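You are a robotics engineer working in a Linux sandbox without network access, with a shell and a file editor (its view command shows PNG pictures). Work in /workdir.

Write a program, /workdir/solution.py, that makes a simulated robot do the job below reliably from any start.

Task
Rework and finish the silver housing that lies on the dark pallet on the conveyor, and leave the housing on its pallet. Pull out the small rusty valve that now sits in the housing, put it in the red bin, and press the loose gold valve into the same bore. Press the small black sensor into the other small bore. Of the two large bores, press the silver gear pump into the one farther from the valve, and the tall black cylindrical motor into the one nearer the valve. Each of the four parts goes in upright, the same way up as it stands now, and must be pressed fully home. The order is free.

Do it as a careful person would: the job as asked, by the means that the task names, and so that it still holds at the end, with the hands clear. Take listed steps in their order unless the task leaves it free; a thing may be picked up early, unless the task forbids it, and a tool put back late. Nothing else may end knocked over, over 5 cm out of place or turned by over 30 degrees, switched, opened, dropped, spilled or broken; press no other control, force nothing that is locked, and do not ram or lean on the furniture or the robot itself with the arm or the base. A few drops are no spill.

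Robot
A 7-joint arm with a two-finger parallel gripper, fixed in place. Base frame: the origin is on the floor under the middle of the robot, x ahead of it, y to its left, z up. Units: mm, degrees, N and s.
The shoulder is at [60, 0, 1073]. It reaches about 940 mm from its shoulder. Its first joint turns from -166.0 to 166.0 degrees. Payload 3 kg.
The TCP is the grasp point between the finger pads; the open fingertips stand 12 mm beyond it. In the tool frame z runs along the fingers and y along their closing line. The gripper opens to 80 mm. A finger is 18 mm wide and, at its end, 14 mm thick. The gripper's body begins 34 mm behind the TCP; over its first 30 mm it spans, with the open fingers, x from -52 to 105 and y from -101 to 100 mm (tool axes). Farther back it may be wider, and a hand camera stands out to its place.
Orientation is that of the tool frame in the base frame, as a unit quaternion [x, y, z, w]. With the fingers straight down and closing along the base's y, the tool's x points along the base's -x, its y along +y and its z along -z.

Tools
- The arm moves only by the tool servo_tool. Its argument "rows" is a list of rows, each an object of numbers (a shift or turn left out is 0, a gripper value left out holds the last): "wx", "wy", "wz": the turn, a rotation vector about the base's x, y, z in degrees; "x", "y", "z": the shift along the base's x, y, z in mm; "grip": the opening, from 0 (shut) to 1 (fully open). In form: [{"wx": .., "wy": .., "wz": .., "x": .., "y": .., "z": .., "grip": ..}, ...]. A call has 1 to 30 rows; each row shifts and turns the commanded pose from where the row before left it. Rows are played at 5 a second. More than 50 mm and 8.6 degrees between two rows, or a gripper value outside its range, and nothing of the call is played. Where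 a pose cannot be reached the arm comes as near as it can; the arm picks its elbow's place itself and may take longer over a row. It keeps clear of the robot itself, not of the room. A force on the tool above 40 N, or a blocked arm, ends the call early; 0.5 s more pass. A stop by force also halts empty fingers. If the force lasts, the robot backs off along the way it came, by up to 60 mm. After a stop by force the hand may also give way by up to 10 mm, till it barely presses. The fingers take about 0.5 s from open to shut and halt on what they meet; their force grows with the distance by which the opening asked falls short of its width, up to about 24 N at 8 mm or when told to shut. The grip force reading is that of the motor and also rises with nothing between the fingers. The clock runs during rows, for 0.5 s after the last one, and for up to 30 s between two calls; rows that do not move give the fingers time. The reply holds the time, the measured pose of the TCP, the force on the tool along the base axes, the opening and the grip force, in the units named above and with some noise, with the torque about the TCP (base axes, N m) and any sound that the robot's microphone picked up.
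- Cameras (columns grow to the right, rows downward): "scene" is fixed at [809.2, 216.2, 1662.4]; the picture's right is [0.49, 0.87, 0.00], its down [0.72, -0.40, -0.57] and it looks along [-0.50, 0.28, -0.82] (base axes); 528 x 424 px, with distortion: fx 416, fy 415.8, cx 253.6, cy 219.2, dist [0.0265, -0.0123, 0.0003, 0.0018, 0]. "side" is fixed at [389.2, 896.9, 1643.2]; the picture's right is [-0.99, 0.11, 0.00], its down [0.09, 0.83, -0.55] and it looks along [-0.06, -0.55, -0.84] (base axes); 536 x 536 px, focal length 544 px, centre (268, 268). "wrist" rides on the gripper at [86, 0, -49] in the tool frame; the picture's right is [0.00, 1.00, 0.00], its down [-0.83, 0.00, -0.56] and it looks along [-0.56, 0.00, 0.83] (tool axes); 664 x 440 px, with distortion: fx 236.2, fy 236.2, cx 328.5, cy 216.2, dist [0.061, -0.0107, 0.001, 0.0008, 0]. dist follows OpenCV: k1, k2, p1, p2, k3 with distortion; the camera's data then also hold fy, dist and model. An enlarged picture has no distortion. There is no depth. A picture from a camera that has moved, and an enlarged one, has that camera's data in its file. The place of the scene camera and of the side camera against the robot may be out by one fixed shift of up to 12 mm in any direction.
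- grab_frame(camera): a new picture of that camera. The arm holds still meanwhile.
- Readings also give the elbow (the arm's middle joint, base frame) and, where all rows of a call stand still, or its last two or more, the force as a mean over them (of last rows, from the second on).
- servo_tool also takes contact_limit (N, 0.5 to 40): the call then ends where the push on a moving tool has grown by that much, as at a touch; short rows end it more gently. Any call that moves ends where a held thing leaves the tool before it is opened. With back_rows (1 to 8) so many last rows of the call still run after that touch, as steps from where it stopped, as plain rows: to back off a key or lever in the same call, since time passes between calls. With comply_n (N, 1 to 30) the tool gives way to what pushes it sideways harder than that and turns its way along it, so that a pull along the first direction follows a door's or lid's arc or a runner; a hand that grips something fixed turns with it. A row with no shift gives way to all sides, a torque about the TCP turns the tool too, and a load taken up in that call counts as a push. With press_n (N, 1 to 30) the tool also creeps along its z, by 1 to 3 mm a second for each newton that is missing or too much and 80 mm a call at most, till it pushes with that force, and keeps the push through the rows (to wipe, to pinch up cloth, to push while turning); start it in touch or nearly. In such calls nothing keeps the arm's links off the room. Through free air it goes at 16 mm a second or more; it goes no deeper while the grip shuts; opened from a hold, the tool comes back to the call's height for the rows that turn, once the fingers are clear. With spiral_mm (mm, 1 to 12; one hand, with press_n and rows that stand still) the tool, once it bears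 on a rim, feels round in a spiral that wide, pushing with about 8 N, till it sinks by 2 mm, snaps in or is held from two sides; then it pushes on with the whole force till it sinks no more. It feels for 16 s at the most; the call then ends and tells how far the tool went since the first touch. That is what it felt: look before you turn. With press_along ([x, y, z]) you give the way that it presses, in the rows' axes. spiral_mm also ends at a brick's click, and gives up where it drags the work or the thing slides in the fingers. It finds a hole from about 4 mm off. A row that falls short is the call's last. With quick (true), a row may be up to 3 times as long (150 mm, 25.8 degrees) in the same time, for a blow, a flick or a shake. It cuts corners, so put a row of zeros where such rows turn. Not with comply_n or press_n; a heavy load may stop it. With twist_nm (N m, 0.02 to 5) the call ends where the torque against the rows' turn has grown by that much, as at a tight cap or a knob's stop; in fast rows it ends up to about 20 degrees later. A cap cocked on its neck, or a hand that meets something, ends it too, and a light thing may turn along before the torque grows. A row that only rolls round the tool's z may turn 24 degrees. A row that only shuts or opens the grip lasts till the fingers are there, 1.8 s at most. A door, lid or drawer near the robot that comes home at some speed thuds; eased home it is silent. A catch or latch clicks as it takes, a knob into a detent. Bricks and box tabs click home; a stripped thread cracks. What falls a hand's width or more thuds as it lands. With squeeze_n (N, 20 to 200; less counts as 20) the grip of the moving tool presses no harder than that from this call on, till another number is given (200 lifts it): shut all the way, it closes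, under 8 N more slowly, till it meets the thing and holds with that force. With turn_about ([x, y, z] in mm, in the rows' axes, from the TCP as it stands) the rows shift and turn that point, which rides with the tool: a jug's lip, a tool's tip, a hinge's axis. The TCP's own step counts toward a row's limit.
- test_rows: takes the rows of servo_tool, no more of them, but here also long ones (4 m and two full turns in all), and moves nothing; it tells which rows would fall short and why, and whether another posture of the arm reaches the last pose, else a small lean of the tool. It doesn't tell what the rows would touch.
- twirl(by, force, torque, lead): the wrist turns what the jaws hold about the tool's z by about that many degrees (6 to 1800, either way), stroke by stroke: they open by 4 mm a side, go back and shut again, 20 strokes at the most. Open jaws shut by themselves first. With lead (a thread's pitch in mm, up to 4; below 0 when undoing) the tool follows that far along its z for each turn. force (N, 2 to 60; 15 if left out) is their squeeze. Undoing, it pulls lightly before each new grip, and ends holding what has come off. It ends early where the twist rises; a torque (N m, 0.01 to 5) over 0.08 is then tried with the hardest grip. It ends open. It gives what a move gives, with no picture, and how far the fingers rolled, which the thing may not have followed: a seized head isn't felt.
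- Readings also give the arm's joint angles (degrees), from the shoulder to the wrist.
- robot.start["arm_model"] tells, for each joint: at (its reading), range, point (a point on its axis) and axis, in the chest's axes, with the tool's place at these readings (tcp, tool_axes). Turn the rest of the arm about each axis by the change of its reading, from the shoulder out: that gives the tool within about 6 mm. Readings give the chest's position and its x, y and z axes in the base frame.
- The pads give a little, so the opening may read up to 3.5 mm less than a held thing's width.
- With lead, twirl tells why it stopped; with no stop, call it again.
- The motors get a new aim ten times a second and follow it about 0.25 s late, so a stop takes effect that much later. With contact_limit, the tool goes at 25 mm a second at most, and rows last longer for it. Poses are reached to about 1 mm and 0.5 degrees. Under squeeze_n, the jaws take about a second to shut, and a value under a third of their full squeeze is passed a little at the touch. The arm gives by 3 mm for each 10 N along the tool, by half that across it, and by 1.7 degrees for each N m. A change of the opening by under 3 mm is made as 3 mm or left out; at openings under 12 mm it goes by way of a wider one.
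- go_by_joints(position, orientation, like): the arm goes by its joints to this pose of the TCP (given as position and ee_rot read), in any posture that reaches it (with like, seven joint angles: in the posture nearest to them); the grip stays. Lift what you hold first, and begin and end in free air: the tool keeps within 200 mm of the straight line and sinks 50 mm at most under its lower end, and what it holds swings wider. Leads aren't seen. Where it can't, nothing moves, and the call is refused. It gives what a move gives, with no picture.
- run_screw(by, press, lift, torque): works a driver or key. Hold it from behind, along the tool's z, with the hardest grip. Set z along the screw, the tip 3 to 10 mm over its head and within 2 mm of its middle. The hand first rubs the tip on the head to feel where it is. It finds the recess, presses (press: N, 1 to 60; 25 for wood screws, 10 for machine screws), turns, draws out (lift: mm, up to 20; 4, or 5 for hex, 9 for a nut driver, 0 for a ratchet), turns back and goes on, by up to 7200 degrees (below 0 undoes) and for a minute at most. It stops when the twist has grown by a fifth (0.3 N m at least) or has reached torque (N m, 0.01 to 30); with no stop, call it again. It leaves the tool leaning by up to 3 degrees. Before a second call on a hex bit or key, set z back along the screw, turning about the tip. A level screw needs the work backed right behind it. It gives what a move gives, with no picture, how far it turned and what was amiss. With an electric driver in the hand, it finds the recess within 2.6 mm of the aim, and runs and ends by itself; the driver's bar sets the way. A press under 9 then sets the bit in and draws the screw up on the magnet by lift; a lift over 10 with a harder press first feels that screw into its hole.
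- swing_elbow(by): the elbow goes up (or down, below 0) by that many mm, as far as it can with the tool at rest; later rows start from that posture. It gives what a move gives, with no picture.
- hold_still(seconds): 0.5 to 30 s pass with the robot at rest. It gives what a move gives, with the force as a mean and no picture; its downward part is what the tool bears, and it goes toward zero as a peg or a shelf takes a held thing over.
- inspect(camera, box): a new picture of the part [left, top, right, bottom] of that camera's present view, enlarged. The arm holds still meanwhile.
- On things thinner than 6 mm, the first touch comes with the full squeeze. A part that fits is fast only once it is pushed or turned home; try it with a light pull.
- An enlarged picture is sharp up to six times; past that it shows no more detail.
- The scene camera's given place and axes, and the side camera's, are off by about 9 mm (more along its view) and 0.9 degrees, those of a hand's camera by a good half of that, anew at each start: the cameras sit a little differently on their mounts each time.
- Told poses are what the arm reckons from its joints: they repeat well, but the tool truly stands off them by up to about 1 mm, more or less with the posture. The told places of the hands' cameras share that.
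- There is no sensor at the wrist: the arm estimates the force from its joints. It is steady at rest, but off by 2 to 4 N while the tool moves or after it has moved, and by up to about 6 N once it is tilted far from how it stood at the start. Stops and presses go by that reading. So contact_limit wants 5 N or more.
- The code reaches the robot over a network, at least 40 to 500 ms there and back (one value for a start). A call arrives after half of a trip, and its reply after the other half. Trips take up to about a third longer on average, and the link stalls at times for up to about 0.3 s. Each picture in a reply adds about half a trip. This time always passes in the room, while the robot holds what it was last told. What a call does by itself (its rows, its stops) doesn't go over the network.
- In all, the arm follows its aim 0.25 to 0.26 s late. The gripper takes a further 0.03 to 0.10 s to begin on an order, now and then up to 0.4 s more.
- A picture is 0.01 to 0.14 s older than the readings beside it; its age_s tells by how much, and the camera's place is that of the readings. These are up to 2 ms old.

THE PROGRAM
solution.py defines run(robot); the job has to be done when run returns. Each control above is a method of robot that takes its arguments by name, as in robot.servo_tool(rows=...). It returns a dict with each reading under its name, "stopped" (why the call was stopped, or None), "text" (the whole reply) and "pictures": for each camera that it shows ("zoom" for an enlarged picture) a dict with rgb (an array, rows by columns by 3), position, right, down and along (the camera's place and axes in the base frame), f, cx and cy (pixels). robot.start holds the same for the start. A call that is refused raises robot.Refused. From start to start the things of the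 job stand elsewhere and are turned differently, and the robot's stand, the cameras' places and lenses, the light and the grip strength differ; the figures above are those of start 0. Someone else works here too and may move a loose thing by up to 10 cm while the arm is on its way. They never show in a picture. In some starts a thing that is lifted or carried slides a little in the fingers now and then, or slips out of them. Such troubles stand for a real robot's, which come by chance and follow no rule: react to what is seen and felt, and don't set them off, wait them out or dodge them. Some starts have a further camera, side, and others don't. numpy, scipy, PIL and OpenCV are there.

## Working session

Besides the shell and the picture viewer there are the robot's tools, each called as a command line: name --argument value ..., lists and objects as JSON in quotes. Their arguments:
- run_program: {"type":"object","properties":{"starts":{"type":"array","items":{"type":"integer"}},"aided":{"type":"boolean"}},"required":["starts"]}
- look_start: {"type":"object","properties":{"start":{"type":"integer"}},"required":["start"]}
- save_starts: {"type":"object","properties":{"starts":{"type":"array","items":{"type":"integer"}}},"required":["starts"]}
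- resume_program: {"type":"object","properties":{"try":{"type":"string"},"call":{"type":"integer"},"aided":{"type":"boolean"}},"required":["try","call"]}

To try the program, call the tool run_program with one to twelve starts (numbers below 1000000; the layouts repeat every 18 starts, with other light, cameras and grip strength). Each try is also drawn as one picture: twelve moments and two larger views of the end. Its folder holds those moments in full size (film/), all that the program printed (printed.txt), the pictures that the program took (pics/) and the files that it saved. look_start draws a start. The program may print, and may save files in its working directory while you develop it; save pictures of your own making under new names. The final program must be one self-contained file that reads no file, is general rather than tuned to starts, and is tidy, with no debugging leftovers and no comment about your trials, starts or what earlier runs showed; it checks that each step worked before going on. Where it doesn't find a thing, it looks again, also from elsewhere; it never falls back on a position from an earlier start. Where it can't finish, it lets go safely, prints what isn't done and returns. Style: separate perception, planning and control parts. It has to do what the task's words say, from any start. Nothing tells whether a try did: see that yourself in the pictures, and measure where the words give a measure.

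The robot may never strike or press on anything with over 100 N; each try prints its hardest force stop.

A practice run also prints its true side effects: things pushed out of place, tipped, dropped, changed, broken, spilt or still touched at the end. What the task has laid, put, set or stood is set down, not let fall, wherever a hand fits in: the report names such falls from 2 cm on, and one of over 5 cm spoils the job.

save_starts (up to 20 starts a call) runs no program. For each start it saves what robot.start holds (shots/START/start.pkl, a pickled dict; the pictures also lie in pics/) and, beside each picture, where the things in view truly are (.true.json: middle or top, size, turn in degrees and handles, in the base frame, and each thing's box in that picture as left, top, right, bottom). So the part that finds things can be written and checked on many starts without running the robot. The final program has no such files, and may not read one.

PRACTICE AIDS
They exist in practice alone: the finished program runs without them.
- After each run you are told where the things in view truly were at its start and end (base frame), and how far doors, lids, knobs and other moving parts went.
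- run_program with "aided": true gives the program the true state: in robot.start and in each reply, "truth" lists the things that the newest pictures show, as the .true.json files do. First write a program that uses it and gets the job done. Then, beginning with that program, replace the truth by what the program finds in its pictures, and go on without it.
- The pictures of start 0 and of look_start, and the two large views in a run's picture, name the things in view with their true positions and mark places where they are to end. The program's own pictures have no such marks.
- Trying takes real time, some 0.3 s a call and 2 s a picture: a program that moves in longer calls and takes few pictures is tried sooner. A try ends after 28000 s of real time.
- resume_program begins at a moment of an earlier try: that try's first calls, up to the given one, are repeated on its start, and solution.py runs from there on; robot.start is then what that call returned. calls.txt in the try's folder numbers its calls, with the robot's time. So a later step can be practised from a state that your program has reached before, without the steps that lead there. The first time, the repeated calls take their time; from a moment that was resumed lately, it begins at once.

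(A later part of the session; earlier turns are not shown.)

run_program --starts '[0,1]' --aided true

```text
start 0: the program ran to its end; ended at 375 s after 259 calls; force stops 0; side effects: none; picture: runs/010_start0/film.png
truly, at the start (base frame, mm): rusty valve with a torn seal middle [378.0, 508.0, 919.0], turned -45.0 degrees; red reject bin middle [580.0, 379.0, 849.0], turned -148.0 degrees; non-return valve middle [484.0, 583.0, 897.0], turned -45.0 degrees; valve bore of housing four four one six top [378.0, 508.0, 898.0], turned -45.0 degrees; clutch sensor middle [418.0, 641.0, 902.0], turned 67.0 degrees; sensor bore of housing four four one six top [335.0, 547.0, 898.0], turned -45.0 degrees; gear pump middle [237.0, 562.0, 917.0], turned -45.0 degrees; pump bore of housing four four one six top [332.0, 608.0, 898.0], turned -45.0 degrees; pump motor middle [373.0, 698.0, 939.0], turned -45.0 degrees; motor bore of housing four four one six top [398.0, 561.0, 898.0], turned -45.0 degrees; valve-fitted housing middle [361.0, 573.0, 901.0], turned -45.0 degrees; workpiece pallet middle [361.0, 573.0, 874.0], turned -45.0 degrees
truly, at the end (base frame, mm): rusty valve with a torn seal middle [566.0, 400.0, 835.0], turned -33.0 degrees; red reject bin middle [580.0, 379.0, 849.0], turned -148.0 degrees; non-return valve middle [377.0, 508.0, 919.0], turned -45.0 degrees; valve bore of housing four four one six top [378.0, 508.0, 898.0], turned -45.0 degrees; clutch sensor middle [335.0, 549.0, 924.0], turned -110.0 degrees; sensor bore of housing four four one six top [335.0, 547.0, 898.0], turned -45.0 degrees; gear pump middle [333.0, 610.0, 939.0], turned 150.0 degrees; pump bore of housing four four one six top [332.0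, 608.0, 898.0], turned -45.0 degrees; pump motor middle [400.0, 563.0, 961.0], turned -44.0 degrees; motor bore of housing four four one six top [398.0, 561.0, 898.0], turned -45.0 degrees; valve-fitted housing middle [361.0, 573.0, 901.0], turned -45.0 degrees; workpiece pallet middle [361.0, 573.0, 874.0], turned -45.0 degrees; hanging air screwdriver four middle [675.0, 443.0, 1352.0], slid to -0.0 (shut 0.0, open 200.0); grease cartridge middle [332.0, 969.0, 965.0], turned -45.0 degrees
truly, parts that move: hanging air screwdriver four slides from 0 (shut) to 200 (open) mm: -0 at the start, -0 to -0 on the way, -0 at the end
Setback: a move was stopped: stopped in row 6: the held thing left the tool; the commanded pose is now the measured one
The housing is finished.

start 1: the program ran to its end; ended at 355 s after 267 calls; force stops 0; side effects: none; picture: runs/010_start1/film.png
truly, at the start (base frame, mm): rusty valve with a torn seal middle [377.0, 579.0, 919.0], turned -45.0 degrees; red reject bin middle [615.0, 388.0, 849.0], turned -133.0 degrees; non-return valve middle [484.0, 654.0, 897.0], turned -45.0 degrees; valve bore of housing four four one six top [377.0, 579.0, 898.0], turned -45.0 degrees; clutch sensor middle [292.0, 551.0, 902.0], turned 119.0 degrees; sensor bore of housing four four one six top [335.0, 618.0, 898.0], turned -45.0 degrees; gear pump middle [237.0, 633.0, 917.0], turned -45.0 degrees; pump bore of housing four four one six top [332.0, 679.0, 898.0], turned -45.0 degrees; pump motor middle [372.0, 769.0, 939.0], turned -45.0 degrees; motor bore of housing four four one six top [398.0, 632.0, 898.0], turned -45.0 degrees; valve-fitted housing middle [360.0, 644.0, 901.0], turned -45.0 degrees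; workpiece pallet middle [360.0, 644.0, 874.0], turned -45.0 degrees; hanging air screwdriver four middle [674.0, 514.0, 1352.0], slid to -0.0 (shut 0.0, open 200.0)
truly, at the end (base frame, mm): rusty valve with a torn seal middle [583.0, 420.0, 835.0], turned 163.0 degrees; red reject bin middle [615.0, 388.0, 849.0], turned -133.0 degrees; non-return valve middle [378.0, 578.0, 919.0], turned -45.0 degrees; valve bore of housing four four one six top [377.0, 579.0, 898.0], turned -45.0 degrees; clutch sensor middle [335.0, 618.0, 924.0], turned 119.0 degrees; sensor bore of housing four four one six top [335.0, 618.0, 898.0], turned -45.0 degrees; gear pump middle [333.0, 680.0, 939.0], turned -30.0 degrees; pump bore of housing four four one six top [332.0, 679.0, 898.0], turned -45.0 degrees; pump motor middle [399.0, 633.0, 961.0], turned -45.0 degrees; motor bore of housing four four one six top [398.0, 632.0, 898.0], turned -45.0 degrees; valve-fitted housing middle [360.0, 644.0, 901.0], turned -45.0 degrees; workpiece pallet middle [360.0, 644.0, 874.0], turned -45.0 degrees; hanging air screwdriver four middle [674.0, 514.0, 1352.0], slid to -0.0 (shut 0.0, open 200.0); grease cartridge middle [332.0, 1040.0, 965.0], turned -45.0 degrees
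truly, parts that move: hanging air screwdriver four slides from 0 (shut) to 200 (open) mm: -0 at the start, -0 to -0 on the way, -0 at the end
Setback: the motor is not home
The housing is finished.
```

```bash
cd /workdir && cut -c1-190 runs/010_start0/log.txt
```

```text
   0.0 sight_housing 0.89 [364.5 583.5 875.3] -45.0 cpu0.2
   5.3 sight_housing 0.68 [362.2 573.  877.3] -45.0 cpu0.2
   7.6 sight_housing 0.76 [362.7 573.2 876.7] -44.9 cpu0.2
  10.4 sight_housing 0.76 [362.1 573.5 877.5] -44.9 cpu0.2
  14.7 sight_housing 0.72 [360.6 573.7 877.9] -44.9 cpu0.2
  20.9 sight_housing 0.73 [362.2 573.4 877.4] -44.9 cpu0.2
  24.6 sight_housing 0.86 [362.8 573.9 876.9] -44.9 cpu0.2
  28.2 sight_housing 0.88 [361.2 574.1 876.6] -45.0 cpu0.2
  28.2 calibrate 0.76 [361.5 573.6 878.1] -45.24 [1.3 3.  0. ] [ 0.48 -0.19  0.22]
  41.1   sight_standing motor 0.76 (-80.1 94.7 0.0|y-120 l0.0) moved 1.5 err [-0.6 -0.8  2.6] tilt 0 #1 cpu0.2
  41.1   sight_standing gear pump 0.58 (-79.9 -95.0 0.0|y0 l0.0) moved 1.9 err [0.9 1.5 2.1] tilt 0 #2 cpu0.7
  41.1   sight_standing sensor 0.67 (-8.4 88.9 0.0|y112 l0.0) moved 1.7 err [0.8 1.2 2.6] tilt 0 #3 cpu0.4
  41.1   sight_standing rusty valve 0.84 (57.7 -34.0 22.0|y0 l0.0) moved 0.3 err [0.1 0.7 2.6] tilt 0 #4 cpu0.1
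  41.1   sight_standing gold valve 0.81 (79.5 94.8 -0.0|y-120 l0.0) moved 0.5 err [0.9 0.9 2.6] tilt 0 #5 cpu0.2
  48.4   grip 0 0.0 [0.2 -36.2 181.1 az314.7 t0.2 r-0.3]
  54.0   feel True [-0.2 -35.5 60.7 az314.8 t-0.0 r0.1] goal [0.0 -36.0 52.0 az314.8 t-0.0 r0.0] [-0.1, -0.8, 4.3] 0.0
  56.5 touch None rise -1.3
  56.5 calibrate 0.75 [361.5 573.7 876.8] -45.04 [1.  3.  1.1] [ 0.65 -0.06  0.08]
  63.0   bin 0.84 (291.9 18.3 -66.0|y-13 l0.0) #6
  63.0 NEXT rusty valve cpu5.6
  63.0 move cost 2.4 [57.7 -34.1 65.4 az194.9 t-10.0 r0.0] [270.2 35.7 -19.1 az194.9 t-10.0 r0.0] cpu1.0
  73.1   sight_standing rusty valve 0.69 (58.1 -33.8 22.0|y-180 l0.0) moved 0.6 err [0.6 0.6 1.3] tilt 0 #7 cpu0.1
  75.3   sight_standing rusty valve 0.73 (58.0 -34.1 22.0|y0 l0.0) moved 0.3 err [0.3 0.6 1.3] tilt 0 #8 cpu0.2
  78.8   feel False [58.1 -34.6 66.0 az194.9 t-10.1 r0.0] goal [58.0 -34.1 65.4 az194.9 t-10.0 r0.0] [1.3, 0.5, 1.8] 34.7
  83.2   grip 0 19.3 [59.2 -34.8 65.6 az194.9 t-10.4 r-0.0]
  85.3   held rusty valve 0.47 (57.0 -32.8 56.1|y4 l0.8) foot change [ 1.5 -0.1 -0.1] err [1.8 1.2 0.4] tilt 2 #9 cpu0.1
  90.3   bin 0.81 (292.0 18.4 -66.0|y-13 l0.0) #10
  90.3   held rusty valve 0.58 (269.8 35.5 70.3|y-1 l1.0) foot change [ 0.1 -0.1  0. ] err [1.9 0.8 0.6] tilt 1 #11 cpu0.1
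  90.3 move cost 4.9 [269.8 33.9 113.9 az191.4 t-10.3 r-0.0] [268.2 22.8 -18.8 az206.4 t-10.3 r-0.0] cpu0.2
  93.7   held rusty valve 0.35 (269.4 27.1 -35.1|y15 l2.5) foot change [ 2.2  0.8 -0.7] err [3.2 2.8 0.2] tilt 1 #12 cpu0.1
  98.3   feel True [268.0 22.9 -18.2 az206.6 t-10.2 r-0.1] goal [268.2 22.8 -22.8 az206.4 t-10.3 r-0.0] [1.6, -0.9, 2.9] 19.6
 102.0   sight_standing rusty valve 0.25 (267.2 23.3 -61.8|y-168 l0.9) moved 1.2 err [0.5 0.9 1.5] tilt 0 #13 cpu0.1
 106.1   sight_standing rusty valve 0.76 (267.4 23.8 -61.8|y12 l0.9) moved 0.7 err [1.  1.1 1.5] tilt 0 #14 cpu0.1
 111.7   housing True [361.31 573.78 876.79] -45.03
 111.7   sight_standing motor 0.81 (-79.7 94.5 -0.0|y60 l0.0) moved 0.6 err [-1.2 -1.   1.3] tilt 0 #15 cpu0.2
 111.7   sight_standing gear pump 0.59 (-79.5 -95.2 -0.0|y0 l0.0) moved 0.7 err [0.8 0.8 0.8] tilt 0 #16 cpu0.8
 111.7   sight_standing sensor 0.71 (-7.9 88.6 -0.0|y112 l0.0) moved 0.4 err [0.4 1.  1.3] tilt 0 #17 cpu0.4
 111.7   sight_standing gold valve 0.77 (79.9 94.5 -0.0|y-120 l0.0) moved 0.3 err [0.6 1.  1.3] tilt 0 #18 cpu0.2
 111.7 NEXT gold valve cpu1.8
 111.7 move cost 0.2 [79.9 94.5 42.0 az195.2 t-0.0 r0.0] [58.0 -34.0 64.0 az195.2 t0.0 r0.0] cpu0.0
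 118.6   sight_standing gold valve 0.78 (79.8 95.2 -0.0|y-120 l0.0) moved 0.8 err [1.1 1.6 1.3] tilt 0 #19 cpu0.2
 121.2   sight_standing gold valve 0.76 (80.3 94.9 -0.0|y-120 l0.0) moved 0.6 err [1.2 1.1 1.3] tilt 0 #20 cpu0.2
 124.7   feel False [80.4 94.9 42.2 az195.1 t-0.0 r-0.2] goal [80.3 94.9 42.0 az195.2 t-0.0 r0.0] [-0.3, -0.7, 1.5] 35.2
 125.8   grip 0 19.6 [80.4 94.9 42.1 az195.6 t-0.0 r-0.2]
 127.8   held gold valve 0.72 (81.4 94.9 34.3|y-120 l1.1) foot change [ 0.9  0.1 -0.8] err [2.2 0.6 0.6] tilt 1 #21 cpu0.1
 132.2   held gold valve 0.76 (58.0 -32.6 69.4|y-120 l0.5) foot change [ 1.5  0.6 -0.7] err [ 3.1  1.6 -0.3] tilt 1 #22 cpu0.1
 133.4   held gold valve 0.75 (57.5 -34.5 65.9|y-119 l0.2) foot change [-1.2 -0.5  0.7] err [1.5 0.6 0.2] tilt 0 #23 cpu0.2
 133.4   housing True [361.8  573.64 876.79] -45.04
 142.1   feel True [57.2 -35.1 64.1 az195.5 t-0.2 r-0.3] goal [57.5 -35.0 59.0 az195.5 t-0.1 r-0.2] [-1.0, 0.1, 1.2] 19.6
 142.1   held gold valve 0.80 (59.0 -31.6 20.6|y-120 l2.7) foot change [ 2.6  0.8 -0.6] err [ 3.2  1.3 -0.2] tilt 0 #24 cpu0.1
 148.8   grip 0 0.0 [57.6 -35.9 180.7 az195.5 t-0.2 r-0.3]
 155.7   feel True [57.8 -32.7 76.9 az195.6 t-0.1 r-0.2] goal [58.0 -34.0 61.0 az195.5 t-0.0 r0.0] [1.0, -0.7, 2.8] 0.0
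 158.2 touch gold valve rise -0.1
 162.5   housing True [361.71 573.8  876.79] -45.01
 162.5   sight_standing motor 0.80 (-79.8 94.4 -0.0|y60 l0.0) moved 0.2 err [-1.  -1.   1.3] tilt 0 #25 cpu0.2
 162.5   sight_standing gear pump 0.58 (-79.7 -95.4 -0.0|y0 l0.0) moved 0.2 err [0.9 0.7 0.8] tilt 0 #26 cpu0.9
 162.5   sight_standing sensor 0.70 (-8.0 88.5 -0.0|y112 l0.0) moved 0.2 err [0.6 1.  1.3] tilt 0 #27 cpu0.5
 162.5   sight_standing gold valve 0.86 (57.0 -34.5 22.0|y60 l0.0) moved 1.2 err [0.6 1.1 1.3] tilt 0 #28 cpu0.2
 162.5 NEXT sensor cpu0.9
 162.5 move cost 7.2 [-8.0 88.5 50.9 az156.7 t30.0 r0.0] [0.0 -36.0 72.9 az156.7 t30.0 r0.0] cpu0.0
 171.3   sight_standing sensor 0.79 (-8.6 88.3 -0.0|y112 l0.0) moved 0.7 err [0.  1.3 1.3] tilt 0 #29 cpu0.3
 173.8   sight_standing sensor 0.76 (-8.3 88.5 -0.0|y112 l0.0) moved 0.4 err [0.4 1.2 1.3] tilt 0 #30 cpu0.4
 177.7   feel False [-8.2 88.6 51.4 az156.4 t29.8 r0.2] goal [-8.3 88.5 50.9 az156.7 t30.0 r0.0] [-1.3, 0.4, 0.6] 39.6
 179.6   grip 0 21.4 [-8.1 88.5 50.6 az156.9 t29.8 r-0.3]
 181.2   !! [-8.4 88.2 82.5 az156.8 t30.3 r0.1] ['stopped in row 6: the held thing left the tool; the commanded pose is now the measured one']
 181.2 PRINT Setback: a move was stopped: stopped in row 6: the held thing left the tool; the commanded pose is now the measured one
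 189.2   housing True [361.56 573.85 876.79] -44.95
 189.2   sight_standing motor 0.80 (-79.8 94.6 -0.0|y60 l0.0) moved 0.2 err [-1.1 -0.8  1.3] tilt 0 #31 cpu0.2
 189.2   sight_standing gear pump 0.57 (-79.7 -95.2 -0.0|y-180 l0.0) moved 0.1 err [0.9 0.8 0.8] tilt 0 #32 cpu0.8
 189.2   sight_standing gold valve 0.85 (57.0 -34.4 22.0|y60 l0.0) moved 0.1 err [0.6 1.2 1.3] tilt 0 #33 cpu0.1
 195.8   sight_standing sensor 0.72 (-7.1 88.7 0.0|y113 l0.0) moved 0.9 err [1.2 0.7 1.3] tilt 0 #34 cpu0.4
 195.8 NEXT sensor cpu0.8
 195.8   cannot follow
 195.8   cannot follow
 195.8   cannot follow
 195.8   cannot follow
 195.8 move cost 7.5 [-7.1 88.7 50.9 az338.0 t-30.0 r0.0] [-0.0 -36.0 72.9 az338.0 t-30.0 r-0.0] cpu0.1
 201.8   sight_standing sensor 0.80 (-8.0 88.3 0.0|y113 l0.0) moved 0.9 err [0.3 1.  1.3] tilt 0 #35 cpu0.4
 204.5   sight_standing sensor 0.76 (-8.7 88.0 0.0|y-67 l0.0) moved 0.8 err [-0.4  1.2  1.3] tilt 0 #36 cpu0.4
 208.4   feel False [-8.9 87.8 51.4 az337.9 t-30.0 r0.2] goal [-8.7 88.0 50.9 az338.0 t-30.0 r0.0] [0.7, 0.2, 1.9] 40.0
 209.4   grip 0 21.4 [-8.5 88.0 51.8 az338.3 t-29.7 r-0.1]
 211.5   held sensor 0.64 (-9.8 87.4 34.0|y-66 l0.2) foot change [-0.3  0.1  0.1] err [-1.5  1.6  0.3] tilt 1 #37 cpu0.1
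 222.4   held sensor 0.61 (0.9 -34.9 95.1|y110 l0.2) foot change [ 1.3 -0.   0.1] err [ 2.5 -0.6  0.4] tilt 1 #38 cpu0.1
 224.2   held sensor 0.60 (-0.8 -35.5 65.3|y113 l1.9) foot change [0.  0.4 0.2] err [ 2.7 -0.1  0.6] tilt 1 #39 cpu0.1
 224.2   housing True [361.9  573.67 876.79] -45.05
 231.5   feel True [-2.4 -37.5 79.7 az159.4 t-31.0 r0.0] goal [-2.8 -37.9 67.3 az159.4 t-31.7 r0.1] [1.1, -0.1, 3.8] 21.4
 231.5   held sensor 0.72 (-0.5 -35.9 28.3|y113 l0.8) foot change [-0.3  0.2 -0.1] err [ 1.8 -0.2  0.6] tilt 1 #40 cpu0.1
 240.3   grip 0 0.0 [0.5 -35.3 184.1 az159.4 t-0.1 r-0.1]
 247.0   feel True [-0.6 -34.9 87.1 az159.4 t0.2 r-0.1] goal [0.0 -36.0 71.0 az159.4 t-0.0 r0.0] [0.0, 0.0, 4.3] 0.0
 249.6 touch sensor rise 0.1
 255.3   housing True [361.41 574.09 876.79] -45.03
 255.3   sight_standing motor 0.80 (-79.8 94.6 0.0|y60 l0.0) moved 0.2 err [-1.1 -0.6  1.3] tilt 0 #41 cpu0.2
 255.3   sight_standing gear pump 0.57 (-79.5 -95.2 -0.0|y180 l0.0) moved 0.2 err [0.8 1.  0.8] tilt 0 #42 cpu0.8
 255.3   sight_standing gold valve 0.85 (57.2 -34.5 22.0|y-120 l0.0) moved 0.1 err [0.5 1.3 1.3] tilt 0 #43 cpu0.1
 255.3   sight_standing sensor 0.76 (-1.1 -35.8 22.0|y-65 l0.0) moved 1.8 err [0.3 0.6 1.3] tilt 0 #44 cpu0.4
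 255.3 NEXT gear pump cpu0.4
 255.3 move cost 0.2 [-79.5 -95.2 56.0 az224.9 t-0.0 r0.0] [-45.0 5.0 78.0 az239.9 t-0.0 r-0.0] cpu0.1
 260.8   sight_standing gear pump 0.50 (-79.6 -95.4 0.0|y-0 l0.0) moved 0.2 err [0.6 0.9 0.8] tilt 0 #45 cpu0.8
 264.3   sight_standing gear pump 0.50 (-80.0 -95.4 0.0|y-0 l0.0) moved 0.4 err [0.4 1.2 0.8] tilt 0 #46 cpu0.8
 269.7   feel False [-79.9 -95.6 56.7 az224.8 t0.1 r-0.0] goal [-80.0 -95.4 56.0 az224.9 t-0.0 r0.0] [1.2, 0.6, 1.6] 74.1
 272.1   grip 0 60.0 [-80.2 -95.6 55.6 az224.9 t0.0 r0.1]
 274.1   held gear pump 0.45 (-79.6 -95.4 35.8|y0 l0.6) foot change [-0.3 -0.5 -0. ] err [1.  1.3 0.6] tilt 0 #47 cpu0.2
 285.3   held gear pump 0.41 (-44.2 6.7 69.3|y-165 l0.7) foot change [1.  0.5 0.1] err [-0.2  0.7  1. ] tilt 1 #48 cpu0.2
 286.6   held gear pump 0.42 (-45.0 5.1 65.9|y-165 l0.2) foot change [0.4 0.1 0.1] err [0.2 0.4 0.7] tilt 0 #49 cpu0.2
 286.6   housing True [360.8  574.54 876.79] -45.06
 296.1   feel True [-45.0 4.5 77.4 az420.0 t0.1 r0.2] goal [-45.2 3.8 71.5 az420.0 t-0.4 r0.1] [-0.1, -0.9, -0.3] 60.0
 296.1   held gear pump 0.43 (-45.1 6.9 22.0|y-165 l1.0) foot change [0.4 0.6 0. ] err [0.5 0.7 0.8] tilt 0 #50 cpu0.2
 303.4   grip 0 0.0 [-45.2 3.4 181.0 az420.0 t-0.4 r0.2]
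 309.8   feel True [-45.0 6.2 116.1 az419.9 t0.2 r0.1] goal [-45.0 5.0 100.0 az420.0 t-0.0 r0.0] [-0.6, -1.1, 5.3] 0.0
 312.3 touch gear pump rise 0.1
 323.9   housing True [361.38 574.07 876.79] -45.03
 323.9   sight_standing motor 0.80 (-79.8 94.4 0.0|y60 l0.0) moved 0.2 err [-1.3 -0.8  1.3] tilt 0 #51 cpu0.2
 323.9   sight_standing gold valve 0.83 (57.0 -34.5 22.0|y-120 l0.0) moved 0.2 err [0.3 1.4 1.3] tilt 0 #52 cpu0.2
 323.9   sight_standing sensor 0.76 (-1.2 -35.8 22.0|y-65 l0.0) moved 0.1 err [0.2 0.7 1.3] tilt 0 #53 cpu0.4
 323.9   sight_standing gear pump 0.45 (-45.7 5.9 22.0|y15 l0.0) moved 1.0 err [0.3 0.5 0.8] tilt 0 #54 cpu0.9
 323.9 NEXT motor cpu0.2
 323.9 move cost 0.0 [-79.8 94.4 99.0 az225.3 t-0.0 r0.0] [35.0 18.0 121.0 az225.3 t0.0 r0.0] cpu0.2
 329.5   sight_standing motor 0.78 (-79.9 94.2 0.0|y60 l0.0) moved 0.2 err [-1.5 -0.8  1.3] tilt 0 #55 cpu0.2
 330.9   sight_standing motor 0.80 (-79.8 94.7 0.0|y60 l0.0) moved 0.5 err [-1.1 -0.5  1.3] tilt 0 #56 cpu0.2
 335.5   feel False [-79.6 94.7 99.2 az225.6 t-0.0 r0.3] goal [-79.8 94.7 99.0 az225.3 t-0.0 r0.0] [1.2, 0.4, 2.0] 75.9
 338.7   grip 0 60.0 [-80.0 94.7 99.3 az225.4 t-0.0 r0.0]
 340.7   held motor 0.74 (-79.2 94.4 34.1|y60 l0.0) foot change [ 0.1 -0.3  0. ] err [-0.8 -1.1  1.4] tilt 0 #57 cpu0.1
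 346.0   held motor 0.76 (35.3 17.3 123.3|y60 l0.1) foot change [-0.3 -0.2 -0. ] err [-0.4 -0.6  0.6] tilt 0 #58 cpu0.1
 348.4   held motor 0.77 (34.7 18.5 64.9|y60 l0.1) foot change [ 0.3  0.4 -0.4] err [-1.1 -0.3  0.2] tilt 0 #59 cpu0.1
 348.4   housing True [361.54 574.02 876.79] -45.11
 355.2   feel True [34.9 18.1 121.2 az225.9 t-0.0 r0.0] goal [34.7 17.9 115.7 az225.9 t-0.1 r0.0] [-1.5, 0.5, -4.5] 60.0
 355.2   held motor 0.73 (35.1 18.5 21.7|y60 l0.0) foot change [0.2 0.3 0.2] err [-0.6 -0.9  1. ] tilt 0 #60 cpu0.1
 361.8   grip 0 0.0 [35.2 17.7 181.2 az225.9 t-0.3 r-0.0]
 367.5   feel True [34.9 18.7 161.2 az225.9 t0.1 r-0.2] goal [35.0 18.0 145.0 az225.9 t-0.0 r0.0] [-2.0, 0.2, 2.1] 0.0
 370.0 touch motor rise 0.2
 372.5   housing True [361.68 573.77 876.79] -45.13
 372.5   sight_standing gold valve 0.84 (56.7 -34.3 22.0|y-120 l0.0) moved 0.1 err [0.4 1.4 1.3] tilt 0 #61 cpu0.2
 372.5   sight_standing sensor 0.74 (-1.5 -35.7 22.0|y-65 l0.0) moved 0.1 err [0.3 0.6 1.3] tilt 0 #62 cpu0.3
 372.5   sight_standing gear pump 0.46 (-46.0 6.0 22.0|y15 l0.0) moved 0.3 err [0.5 0.6 0.8] tilt 0 #63 cpu0.8
 372.5   sight_standing motor 0.79 (34.8 18.0 22.0|y60 l0.0) moved 0.1 err [-1.  -1.1  1.3] tilt 0 #64 cpu0.2
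 372.5 PRINT The housing is finished.
```

```bash
cd /workdir && cat build.sh && wc -l src/*.py && cat src/a_model.py
```

```text
#!/bin/bash
cd /workdir; cat src/a_model.py src/b_percept.py src/c_plan.py src/d_control.py src/e_job.py > core.py
if [ "$1" = final ]; then cp core.py solution.py; else cat core.py src/z_dev.py $2 > solution.py; fi
python -c "import solution"
  373 src/a_model.py
  340 src/b_percept.py
  341 src/c_plan.py
  107 src/d_control.py
  396 src/e_job.py
   78 src/z_dev.py
 1635 total
"""Reworks a hydraulic housing: swaps its valve and fits the sensor, the pump and the motor.

The file has five parts: geometry and models, perception, planning, control and the job.
Lengths are in mm, angles in degrees and forces in N. A pose is a 4 x 4 matrix.
"""
import heapq
import itertools
from collections import Counter
from dataclasses import dataclass, field, replace
from functools import cached_property, lru_cache

import cv2
import numpy as np
from scipy.fft import fft2, ifft2
from scipy.optimize import least_squares, minimize
from scipy.spatial import ConvexHull
from scipy.spatial.transform import Rotation

# ======================================================================================
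# Geometry and models
# ======================================================================================

UP = np.array([0.0, 0.0, 1.0])


def pose(position=(0, 0, 0), turn=(0, 0, 0)):
    """The pose with this origin, turned by this rotation vector."""
    result = np.eye(4)
    result[:3, :3] = Rotation.from_rotvec(np.array(turn, float), degrees=True).as_matrix()
    result[:3, 3] = position
    return result


def upright(position, yaw=0.0):
    return pose(position, (0, 0, yaw))


def carry(frame, points):
    return np.asarray(points, float) @ frame[:3, :3].T + frame[:3, 3]


def inverse(frame):
    return np.linalg.inv(frame)


def shifted(frame, by):
    result = frame.copy()
    result[:3, 3] += by
    return result


def at_height(frame, z):
    return shifted(frame, UP * (z - frame[2, 3]))


def gap(first, second):
    return float(np.linalg.norm(first[:3, 3] - second[:3, 3]))


def bearing(vector):
    return float(np.degrees(np.arctan2(vector[1], vector[0])))


def yaw_of(frame):
    return bearing(frame[:3, 0])


def lean_of(frame):
    return float(np.degrees(np.arccos(np.clip(frame[2, 2], -1, 1))))


def turn_between(start, end):
    return Rotation.from_matrix(end[:3, :3] @ start[:3, :3].T).as_rotvec(degrees=True)


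def wrap(angle, low=-180.0):
    return (angle - low) % 360.0 + low


def ring(radius, z, sides=24, centre=(0, 0)):
    angle = np.arange(sides) * 2 * np.pi / sides
    return np.c_[centre[0] + radius * np.cos(angle), centre[1] + radius * np.sin(angle),
                 np.full(sides, z)]


def cylinder(radius, bottom, top, sides=24, centre=(0, 0)):
    return np.vstack([ring(radius, bottom, sides, centre), ring(radius, top, sides, centre)])


def block(xs, ys, zs):
    return np.array(list(itertools.product(xs, ys, zs)), float)


def bevelled_block(half_x, half_y, bottom, top, bevel):
    x, y = (-half_x, half_x), (-half_y, half_y)
    inner_x, inner_y = (bevel - half_x, half_x - bevel), (bevel - half_y, half_y - bevel)
    inner_z = (bottom + bevel, top - bevel)
    return np.vstack([block(x, inner_y, inner_z), block(inner_x, y, inner_z),
                      block(inner_x, inner_y, (bottom, top))])


def hexagon(radius, bottom, top, bevel):
    return np.vstack([cylinder(radius - bevel, bottom, top, 6),
                      cylinder(radius, bottom + bevel, top - bevel, 6)])


def surface_points(solids, spacing):
    """Points spread over the faces of convex solids, with all their corners."""
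    points = []
    for corners in solids:
        for triangle in corners[ConvexHull(corners).simplices]:
            count = int(np.linalg.norm(np.ptp(triangle, axis=0)) / spacing) + 2
            shares = block(*[np.linspace(0, 1, count)] * 2, (0,))
            shares[:, 2] = 1 - shares.sum(1)
            points.append(shares[shares[:, 2] > -1e-9] @ triangle)
    points = np.vstack(points)
    _, kept = np.unique(np.round(points / spacing), axis=0, return_index=True)
    return np.vstack([points[kept], *solids])


class Shape:
    """How a thing looks that is made of convex solids, each given by its corners."""

    CREASE = np.cos(np.radians(25))

    def __init__(self, *solids, spacing=1.5):
        self.corners = np.vstack(solids)
        self.planes, samples = [], []
        for corners in solids:
            hull = ConvexHull(corners)
            self.planes.append(np.unique(hull.equations.round(5), axis=0))
            samples.extend(self._edge_samples(hull, spacing))
        self.points, self.tangents, self.left, self.right = map(np.array, zip(*samples))
        self.creased = (self.left * self.right).sum(1) < self.CREASE

    @staticmethod
    def _edge_samples(hull, spacing):
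        normals = hull.equations[:, :3]
        for facet, neighbours in enumerate(hull.neighbors):
            for corner, other in enumerate(neighbours):
                if other > facet and normals[facet] @ normals[other] < 0.9999:
                    start, end = hull.points[np.delete(hull.simplices[facet], corner)]
                    length = np.linalg.norm(end - start)
                    count = max(1, int(length / spacing))
                    for share in (np.arange(count) + 0.5) / count:
                        yield (start + share * (end - start), (end - start) / length,
                               normals[facet], normals[other])

    def hides(self, points, eye):
        """Which of the points lie behind the shape as seen from the eye (shape's frame)."""
        hidden = np.zeros(len(points), bool)
        for planes in self.planes:
            outside = points @ planes[:, :3].T + planes[:, 3] + 0.2
            rate = (eye - points) @ planes[:, :3].T
            share = -outside / np.where(np.abs(rate) < 1e-9, 1e-9, rate)
            enters = np.where(rate < 0, share, 0).max(1).clip(0)
            leaves = np.where(rate >= 0, share, 1).min(1).clip(None, 1)
            hidden |= enters < leaves
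        return hidden

    def outline(self, eye):
        """Points and tangents of the creases and silhouettes that show from the eye."""
        sight = eye - self.points
        left, right = (sight * self.left).sum(1) > 0, (sight * self.right).sum(1) > 0
        shows = np.flatnonzero((left != right) | (left & self.creased))
        shows = shows[~self.hides(self.points[shows], eye)]
        return self.points[shows], self.tangents[shows]

    def layers(self):
        """The level edges that show from above, as (height, points, tangents) for each height."""
        points, tangents = self.outline(1e4 * UP)
        heights = np.where(np.abs(tangents[:, 2]) < 0.1, np.round(points[:, 2]), np.nan)
        groups = [heights == height for height in np.unique(heights[np.isfinite(heights)])]
        return [(points[group, 2].mean(), points[group], tangents[group]) for group in groups]


class Rims(Shape):
    """The ring faces of the housing's bores: its only edges that are matched."""

    def __init__(self, bores):
        super().__init__(*[cylinder(bore.outer, 0, RIM_HEIGHT, centre=bore.centre)
                           for bore in bores], spacing=50)
        circles = [(bore.centre, radius) for bore in bores for radius in (bore.inner, bore.outer)]
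        self.points = np.vstack([ring(radius, RIM_HEIGHT, int(3 * radius), centre)
                                 for centre, radius in circles])
        self.tangents = np.vstack([np.cross(UP, ring(1, 0, int(3 * radius)))
                                   for _, radius in circles])
        self.rim_corners = self.corners[self.corners[:, 2] > 0][::3]

    def outline(self, eye):
        return self.points, self.tangents


@dataclass(frozen=True)
class Bore:
    """A bore in the housing's frame, whose origin is the middle of the housing's underside."""
    centre: tuple
    inner: float
    outer: float


@dataclass(frozen=True, eq=False)
class Part:
    """A part in its own frame: the origin is the middle of its foot, and z is its axis."""
    name: str
    shape: Shape
    stem_radius: float
    radius: float          # of the head, which is all that stands above the stem
    height: float
    period: float          # it looks alike after this turn about its axis
    closings: range        # the directions along which the fingers may close on it
    width: float           # between the fingers
    tip_heights: tuple     # how far over its foot the fingertips may end, best first


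RIM_HEIGHT = 50.0
STEM_LENGTH = 28.0
SEAT_HEIGHT = RIM_HEIGHT - STEM_LENGTH
SMALL_BORES = (Bore((58.0, -34.0), 9.2, 14.0), Bore((0.0, -36.0), 9.2, 14.0))
LARGE_BORES = (Bore((-45.0, 5.0), 21.2, 29.9), Bore((35.0, 18.0), 18.2, 26.9))
HOUSING = Rims(SMALL_BORES + LARGE_BORES)

VALVE_SHAPE = Shape(cylinder(7, 0, 28), cylinder(7.5, 8, 10), cylinder(7.5, 21.3, 23.3),
                    hexagon(11.55, 28, 42.8, 1.2), cylinder(3, 42, 43), spacing=1.0)
SENSOR_SHAPE = Shape(cylinder(6.8, 0, 29), cylinder(7.4, 17.5, 19.3),
                     bevelled_block(11, 10, 28.5, 48.6, 4), hexagon(4.9, 48.6, 52.5, 0.9),
                     bevelled_block(6, 4, 35, 43.5, 1.2) + (0, -10, 0), spacing=1.0)
PUMP_SHAPE = Shape(cylinder(19, 0, 28), np.vstack([cylinder(30.5, 28, 35), ring(29.5, 36)]),
                   bevelled_block(24.6, 21, 37, 72.3, 7.1), cylinder(11.7, 72.3, 74.5),
                   hexagon(7.5, 74.5, 81.5, 0.9),
                   *[cylinder(3.6, 71, 74.5, 12, (x, y)) for x in (-16, 16) for y in (-13, 13)])
MOTOR_SHAPE = Shape(cylinder(16, 0, 28), cylinder(30.8, 28, 39.7), cylinder(28.8, 39.7, 97.3),
                    np.vstack([cylinder(29.3, 97.3, 107), ring(26.5, 113.3)]),
                    cylinder(11, 113.3, 118.5), hexagon(7.5, 118.5, 126.2, 0.7), spacing=2.5)

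OLD_VALVE = Part("rusty valve", VALVE_SHAPE, 7, 11.6, 43, 60, range(30, 360, 60), 20, (30,))
VALVE = Part("gold valve", VALVE_SHAPE, 7, 11.6, 43, 60, range(30, 360, 60), 20, (30,))
SENSOR = Part("sensor", SENSOR_SHAPE, 7, 14, 53, 180, range(0, 360, 90), 21, (30, 36))
PUMP = Part("gear pump", PUMP_SHAPE, 19, 31, 82, 180, range(0, 360, 90), 60, (44, 54))
MOTOR = Part("motor", MOTOR_SHAPE, 16, 32, 127, 60, range(0, 360, 15), 60, (87, 96))
NEW_PARTS = (VALVE, SENSOR, PUMP, MOTOR)
ALL_PARTS = (MOTOR, PUMP, SENSOR, OLD_VALVE, VALVE)

# The bin's frame has its origin in the middle of its underside and its low front towards -x.
BIN = Shape(np.vstack([block((-85, 85), (-55, 55), (0, 40)), block((-50, 85), (-55, 55), (78,))]),
            spacing=4)
BIN_FLOOR = 3.5

# The hand, in the tool's frame.
FULL_OPENING = 80.0
FINGERTIP = 12.0
FINGER_HALF_WIDTH = 9.0
HAND_CAMERA = np.array([86.0, 0.0, -49.0])
HAND_BODY = (block((-21, 21), (-102, 102), (-110, -34)), block((-52, -29), (-25, 25), (-82, -45)),
             block((78, 110), (-15, 15), (-84, -49)), block((28, 85), (-6, 6), (-100, -68)))
WRIST = (cylinder(46, -200, -105, 12), cylinder(56, -280, -160, 12))


def fingers(opening):
    """The solids of both fingers: a pad and a shank each."""
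    half = opening / 2
    pad = block((-9, 9), (half, half + 14), (-8, FINGERTIP))
    shank = np.vstack([block((-9, 9), (half + 1, half + 15), (-8,)),
                       block((-10.5, 10.5), (half + 1, half + 27), (-34, -24))])
    return [pad, shank, pad * (1, -1, 1), shank * (1, -1, 1)]


@dataclass(frozen=True)
class Column:
    """An upright obstacle over a rectangle that is widened all round by `rounding`."""
    frame: np.ndarray
    half: tuple
    top: float
    rounding: float = 0.0
    bottom: float = -1e4


def slab(frame, xs, ys, top, bottom=-1e4):
    """The column between these limits in an upright frame."""
    middle = frame @ pose((np.mean(xs), np.mean(ys), 0))
    return Column(middle, (np.ptp(xs) / 2, np.ptp(ys) / 2), frame[2, 3] + top, 0.0,
                  frame[2, 3] + bottom)


def footprint(part, frame):
    """The column that a standing or lying part takes up."""
    top = carry(frame, part.shape.corners)[:, 2].max()
    if lean_of(frame) < 15:
        return Column(upright(carry(frame, (0, 0, STEM_LENGTH))), (0, 0), top, part.radius)
    middle = upright(carry(frame, (0, 0, part.height / 2)), bearing(frame[:3, 2]))
    return Column(middle, (part.height / 2, part.radius), top)


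# The conveyor's frame has its origin under the housing, x along the line and y away from the robot.
USUAL_HEIGHTS = (876, 836, 916, 796, 956)       # of the pallet's top, in the order searched
PALLET_HALF = (120, 125)
TRAY_DEPTH = 66
LINE = (-2000, 2000)


@dataclass
class World:
    """Where things were last seen. A part that is held or lost is not among `parts`."""
    housing: np.ndarray
    parts: dict = field(default_factory=dict)
    bin: np.ndarray = None
    bores: dict = field(default_factory=dict)
    done: set = field(default_factory=set)

    @property
    def conveyor(self):
        place, yaw = self.housing[:3, 3], yaw_of(self.housing)
        return upright(place, yaw + 90 * round(wrap(bearing(place) - 90 - yaw) / 90))

    def seat(self, bore):
        """The pose of a part that is home in this bore."""
        return self.housing @ pose((*bore.centre, SEAT_HEIGHT))

    def assign_bores(self, valve_bore):
        nearer, farther = sorted(LARGE_BORES, key=lambda bore: gap(self.seat(bore),
                                                                   self.seat(valve_bore)))
        other, = (bore for bore in SMALL_BORES if bore != valve_bore)
        self.bores = {OLD_VALVE: valve_bore, VALVE: valve_bore, SENSOR: other, PUMP: farther,
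                      MOTOR: nearer}

    def in_bore(self, part):
        if part not in self.parts or part not in self.bores:
            return False
        aside = self.parts[part][:2, 3] - self.seat(self.bores[part])[:2, 3]
        return np.linalg.norm(aside) < 4 and lean_of(self.parts[part]) < 15

    def in_bin(self, point):
        return self.bin is not None and all(np.abs(carry(inverse(self.bin), point)[:2]) < (82, 52))

    def supports(self):
        """The level tops on which a thing can rest."""
        line = self.conveyor
        x, y = PALLET_HALF
        return [slab(line, (-x, x), (-y, y), 0), slab(line, LINE, (-90, 90), -TRAY_DEPTH),
                slab(line, LINE, (-130, -90), -16), slab(line, LINE, (90, 140), -16),
                slab(line, LINE, (-165, -130), 0), slab(line, LINE, (140, 400), 24),
                slab(self.housing, (-85, 85), (-55, 55), 40)]

    def fixtures(self):
        """All that stands on the conveyor besides the parts."""
        columns = self.supports() + [slab(self.housing, (-100, 100), (-72, 72), 12)]
        columns += [Column(self.seat(bore), (0, 0), self.housing[2, 3] + RIM_HEIGHT, bore.outer)
                    for bore in SMALL_BORES + LARGE_BORES]
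        if self.bin is not None:
            columns += [slab(self.bin, (-85, 85), (-55, -50), 78),
                        slab(self.bin, (-85, 85), (50, 55), 78),
                        slab(self.bin, (80, 85), (-55, 55), 78),
                        slab(self.bin, (-85, -80), (-55, 55), 42)]
        return columns

    def machinery(self):
        """What rises behind the conveyor or hangs over it."""
        line = self.conveyor
        return [slab(line, LINE, (240, 1000), 1000), slab(line, (170, 2000), (195, 1000), 1000),
                slab(line, (270, 360), (100, 200), 1000, 330)]

    def obstacles(self, but=None):
        return self.fixtures() + [footprint(part, frame) for part, frame in self.parts.items()
                                  if part is not but]

    def blockers(self, but=None):
        """The shapes that may hide a thing, with their poses."""
        shapes = [(part.shape, frame) for part, frame in self.parts.items() if part is not but]
        return shapes if but is HOUSING else shapes + [(HOUSING, self.housing)]


class Setback(Exception):
    """A step did not go as planned; the job goes on from a fresh look."""
```

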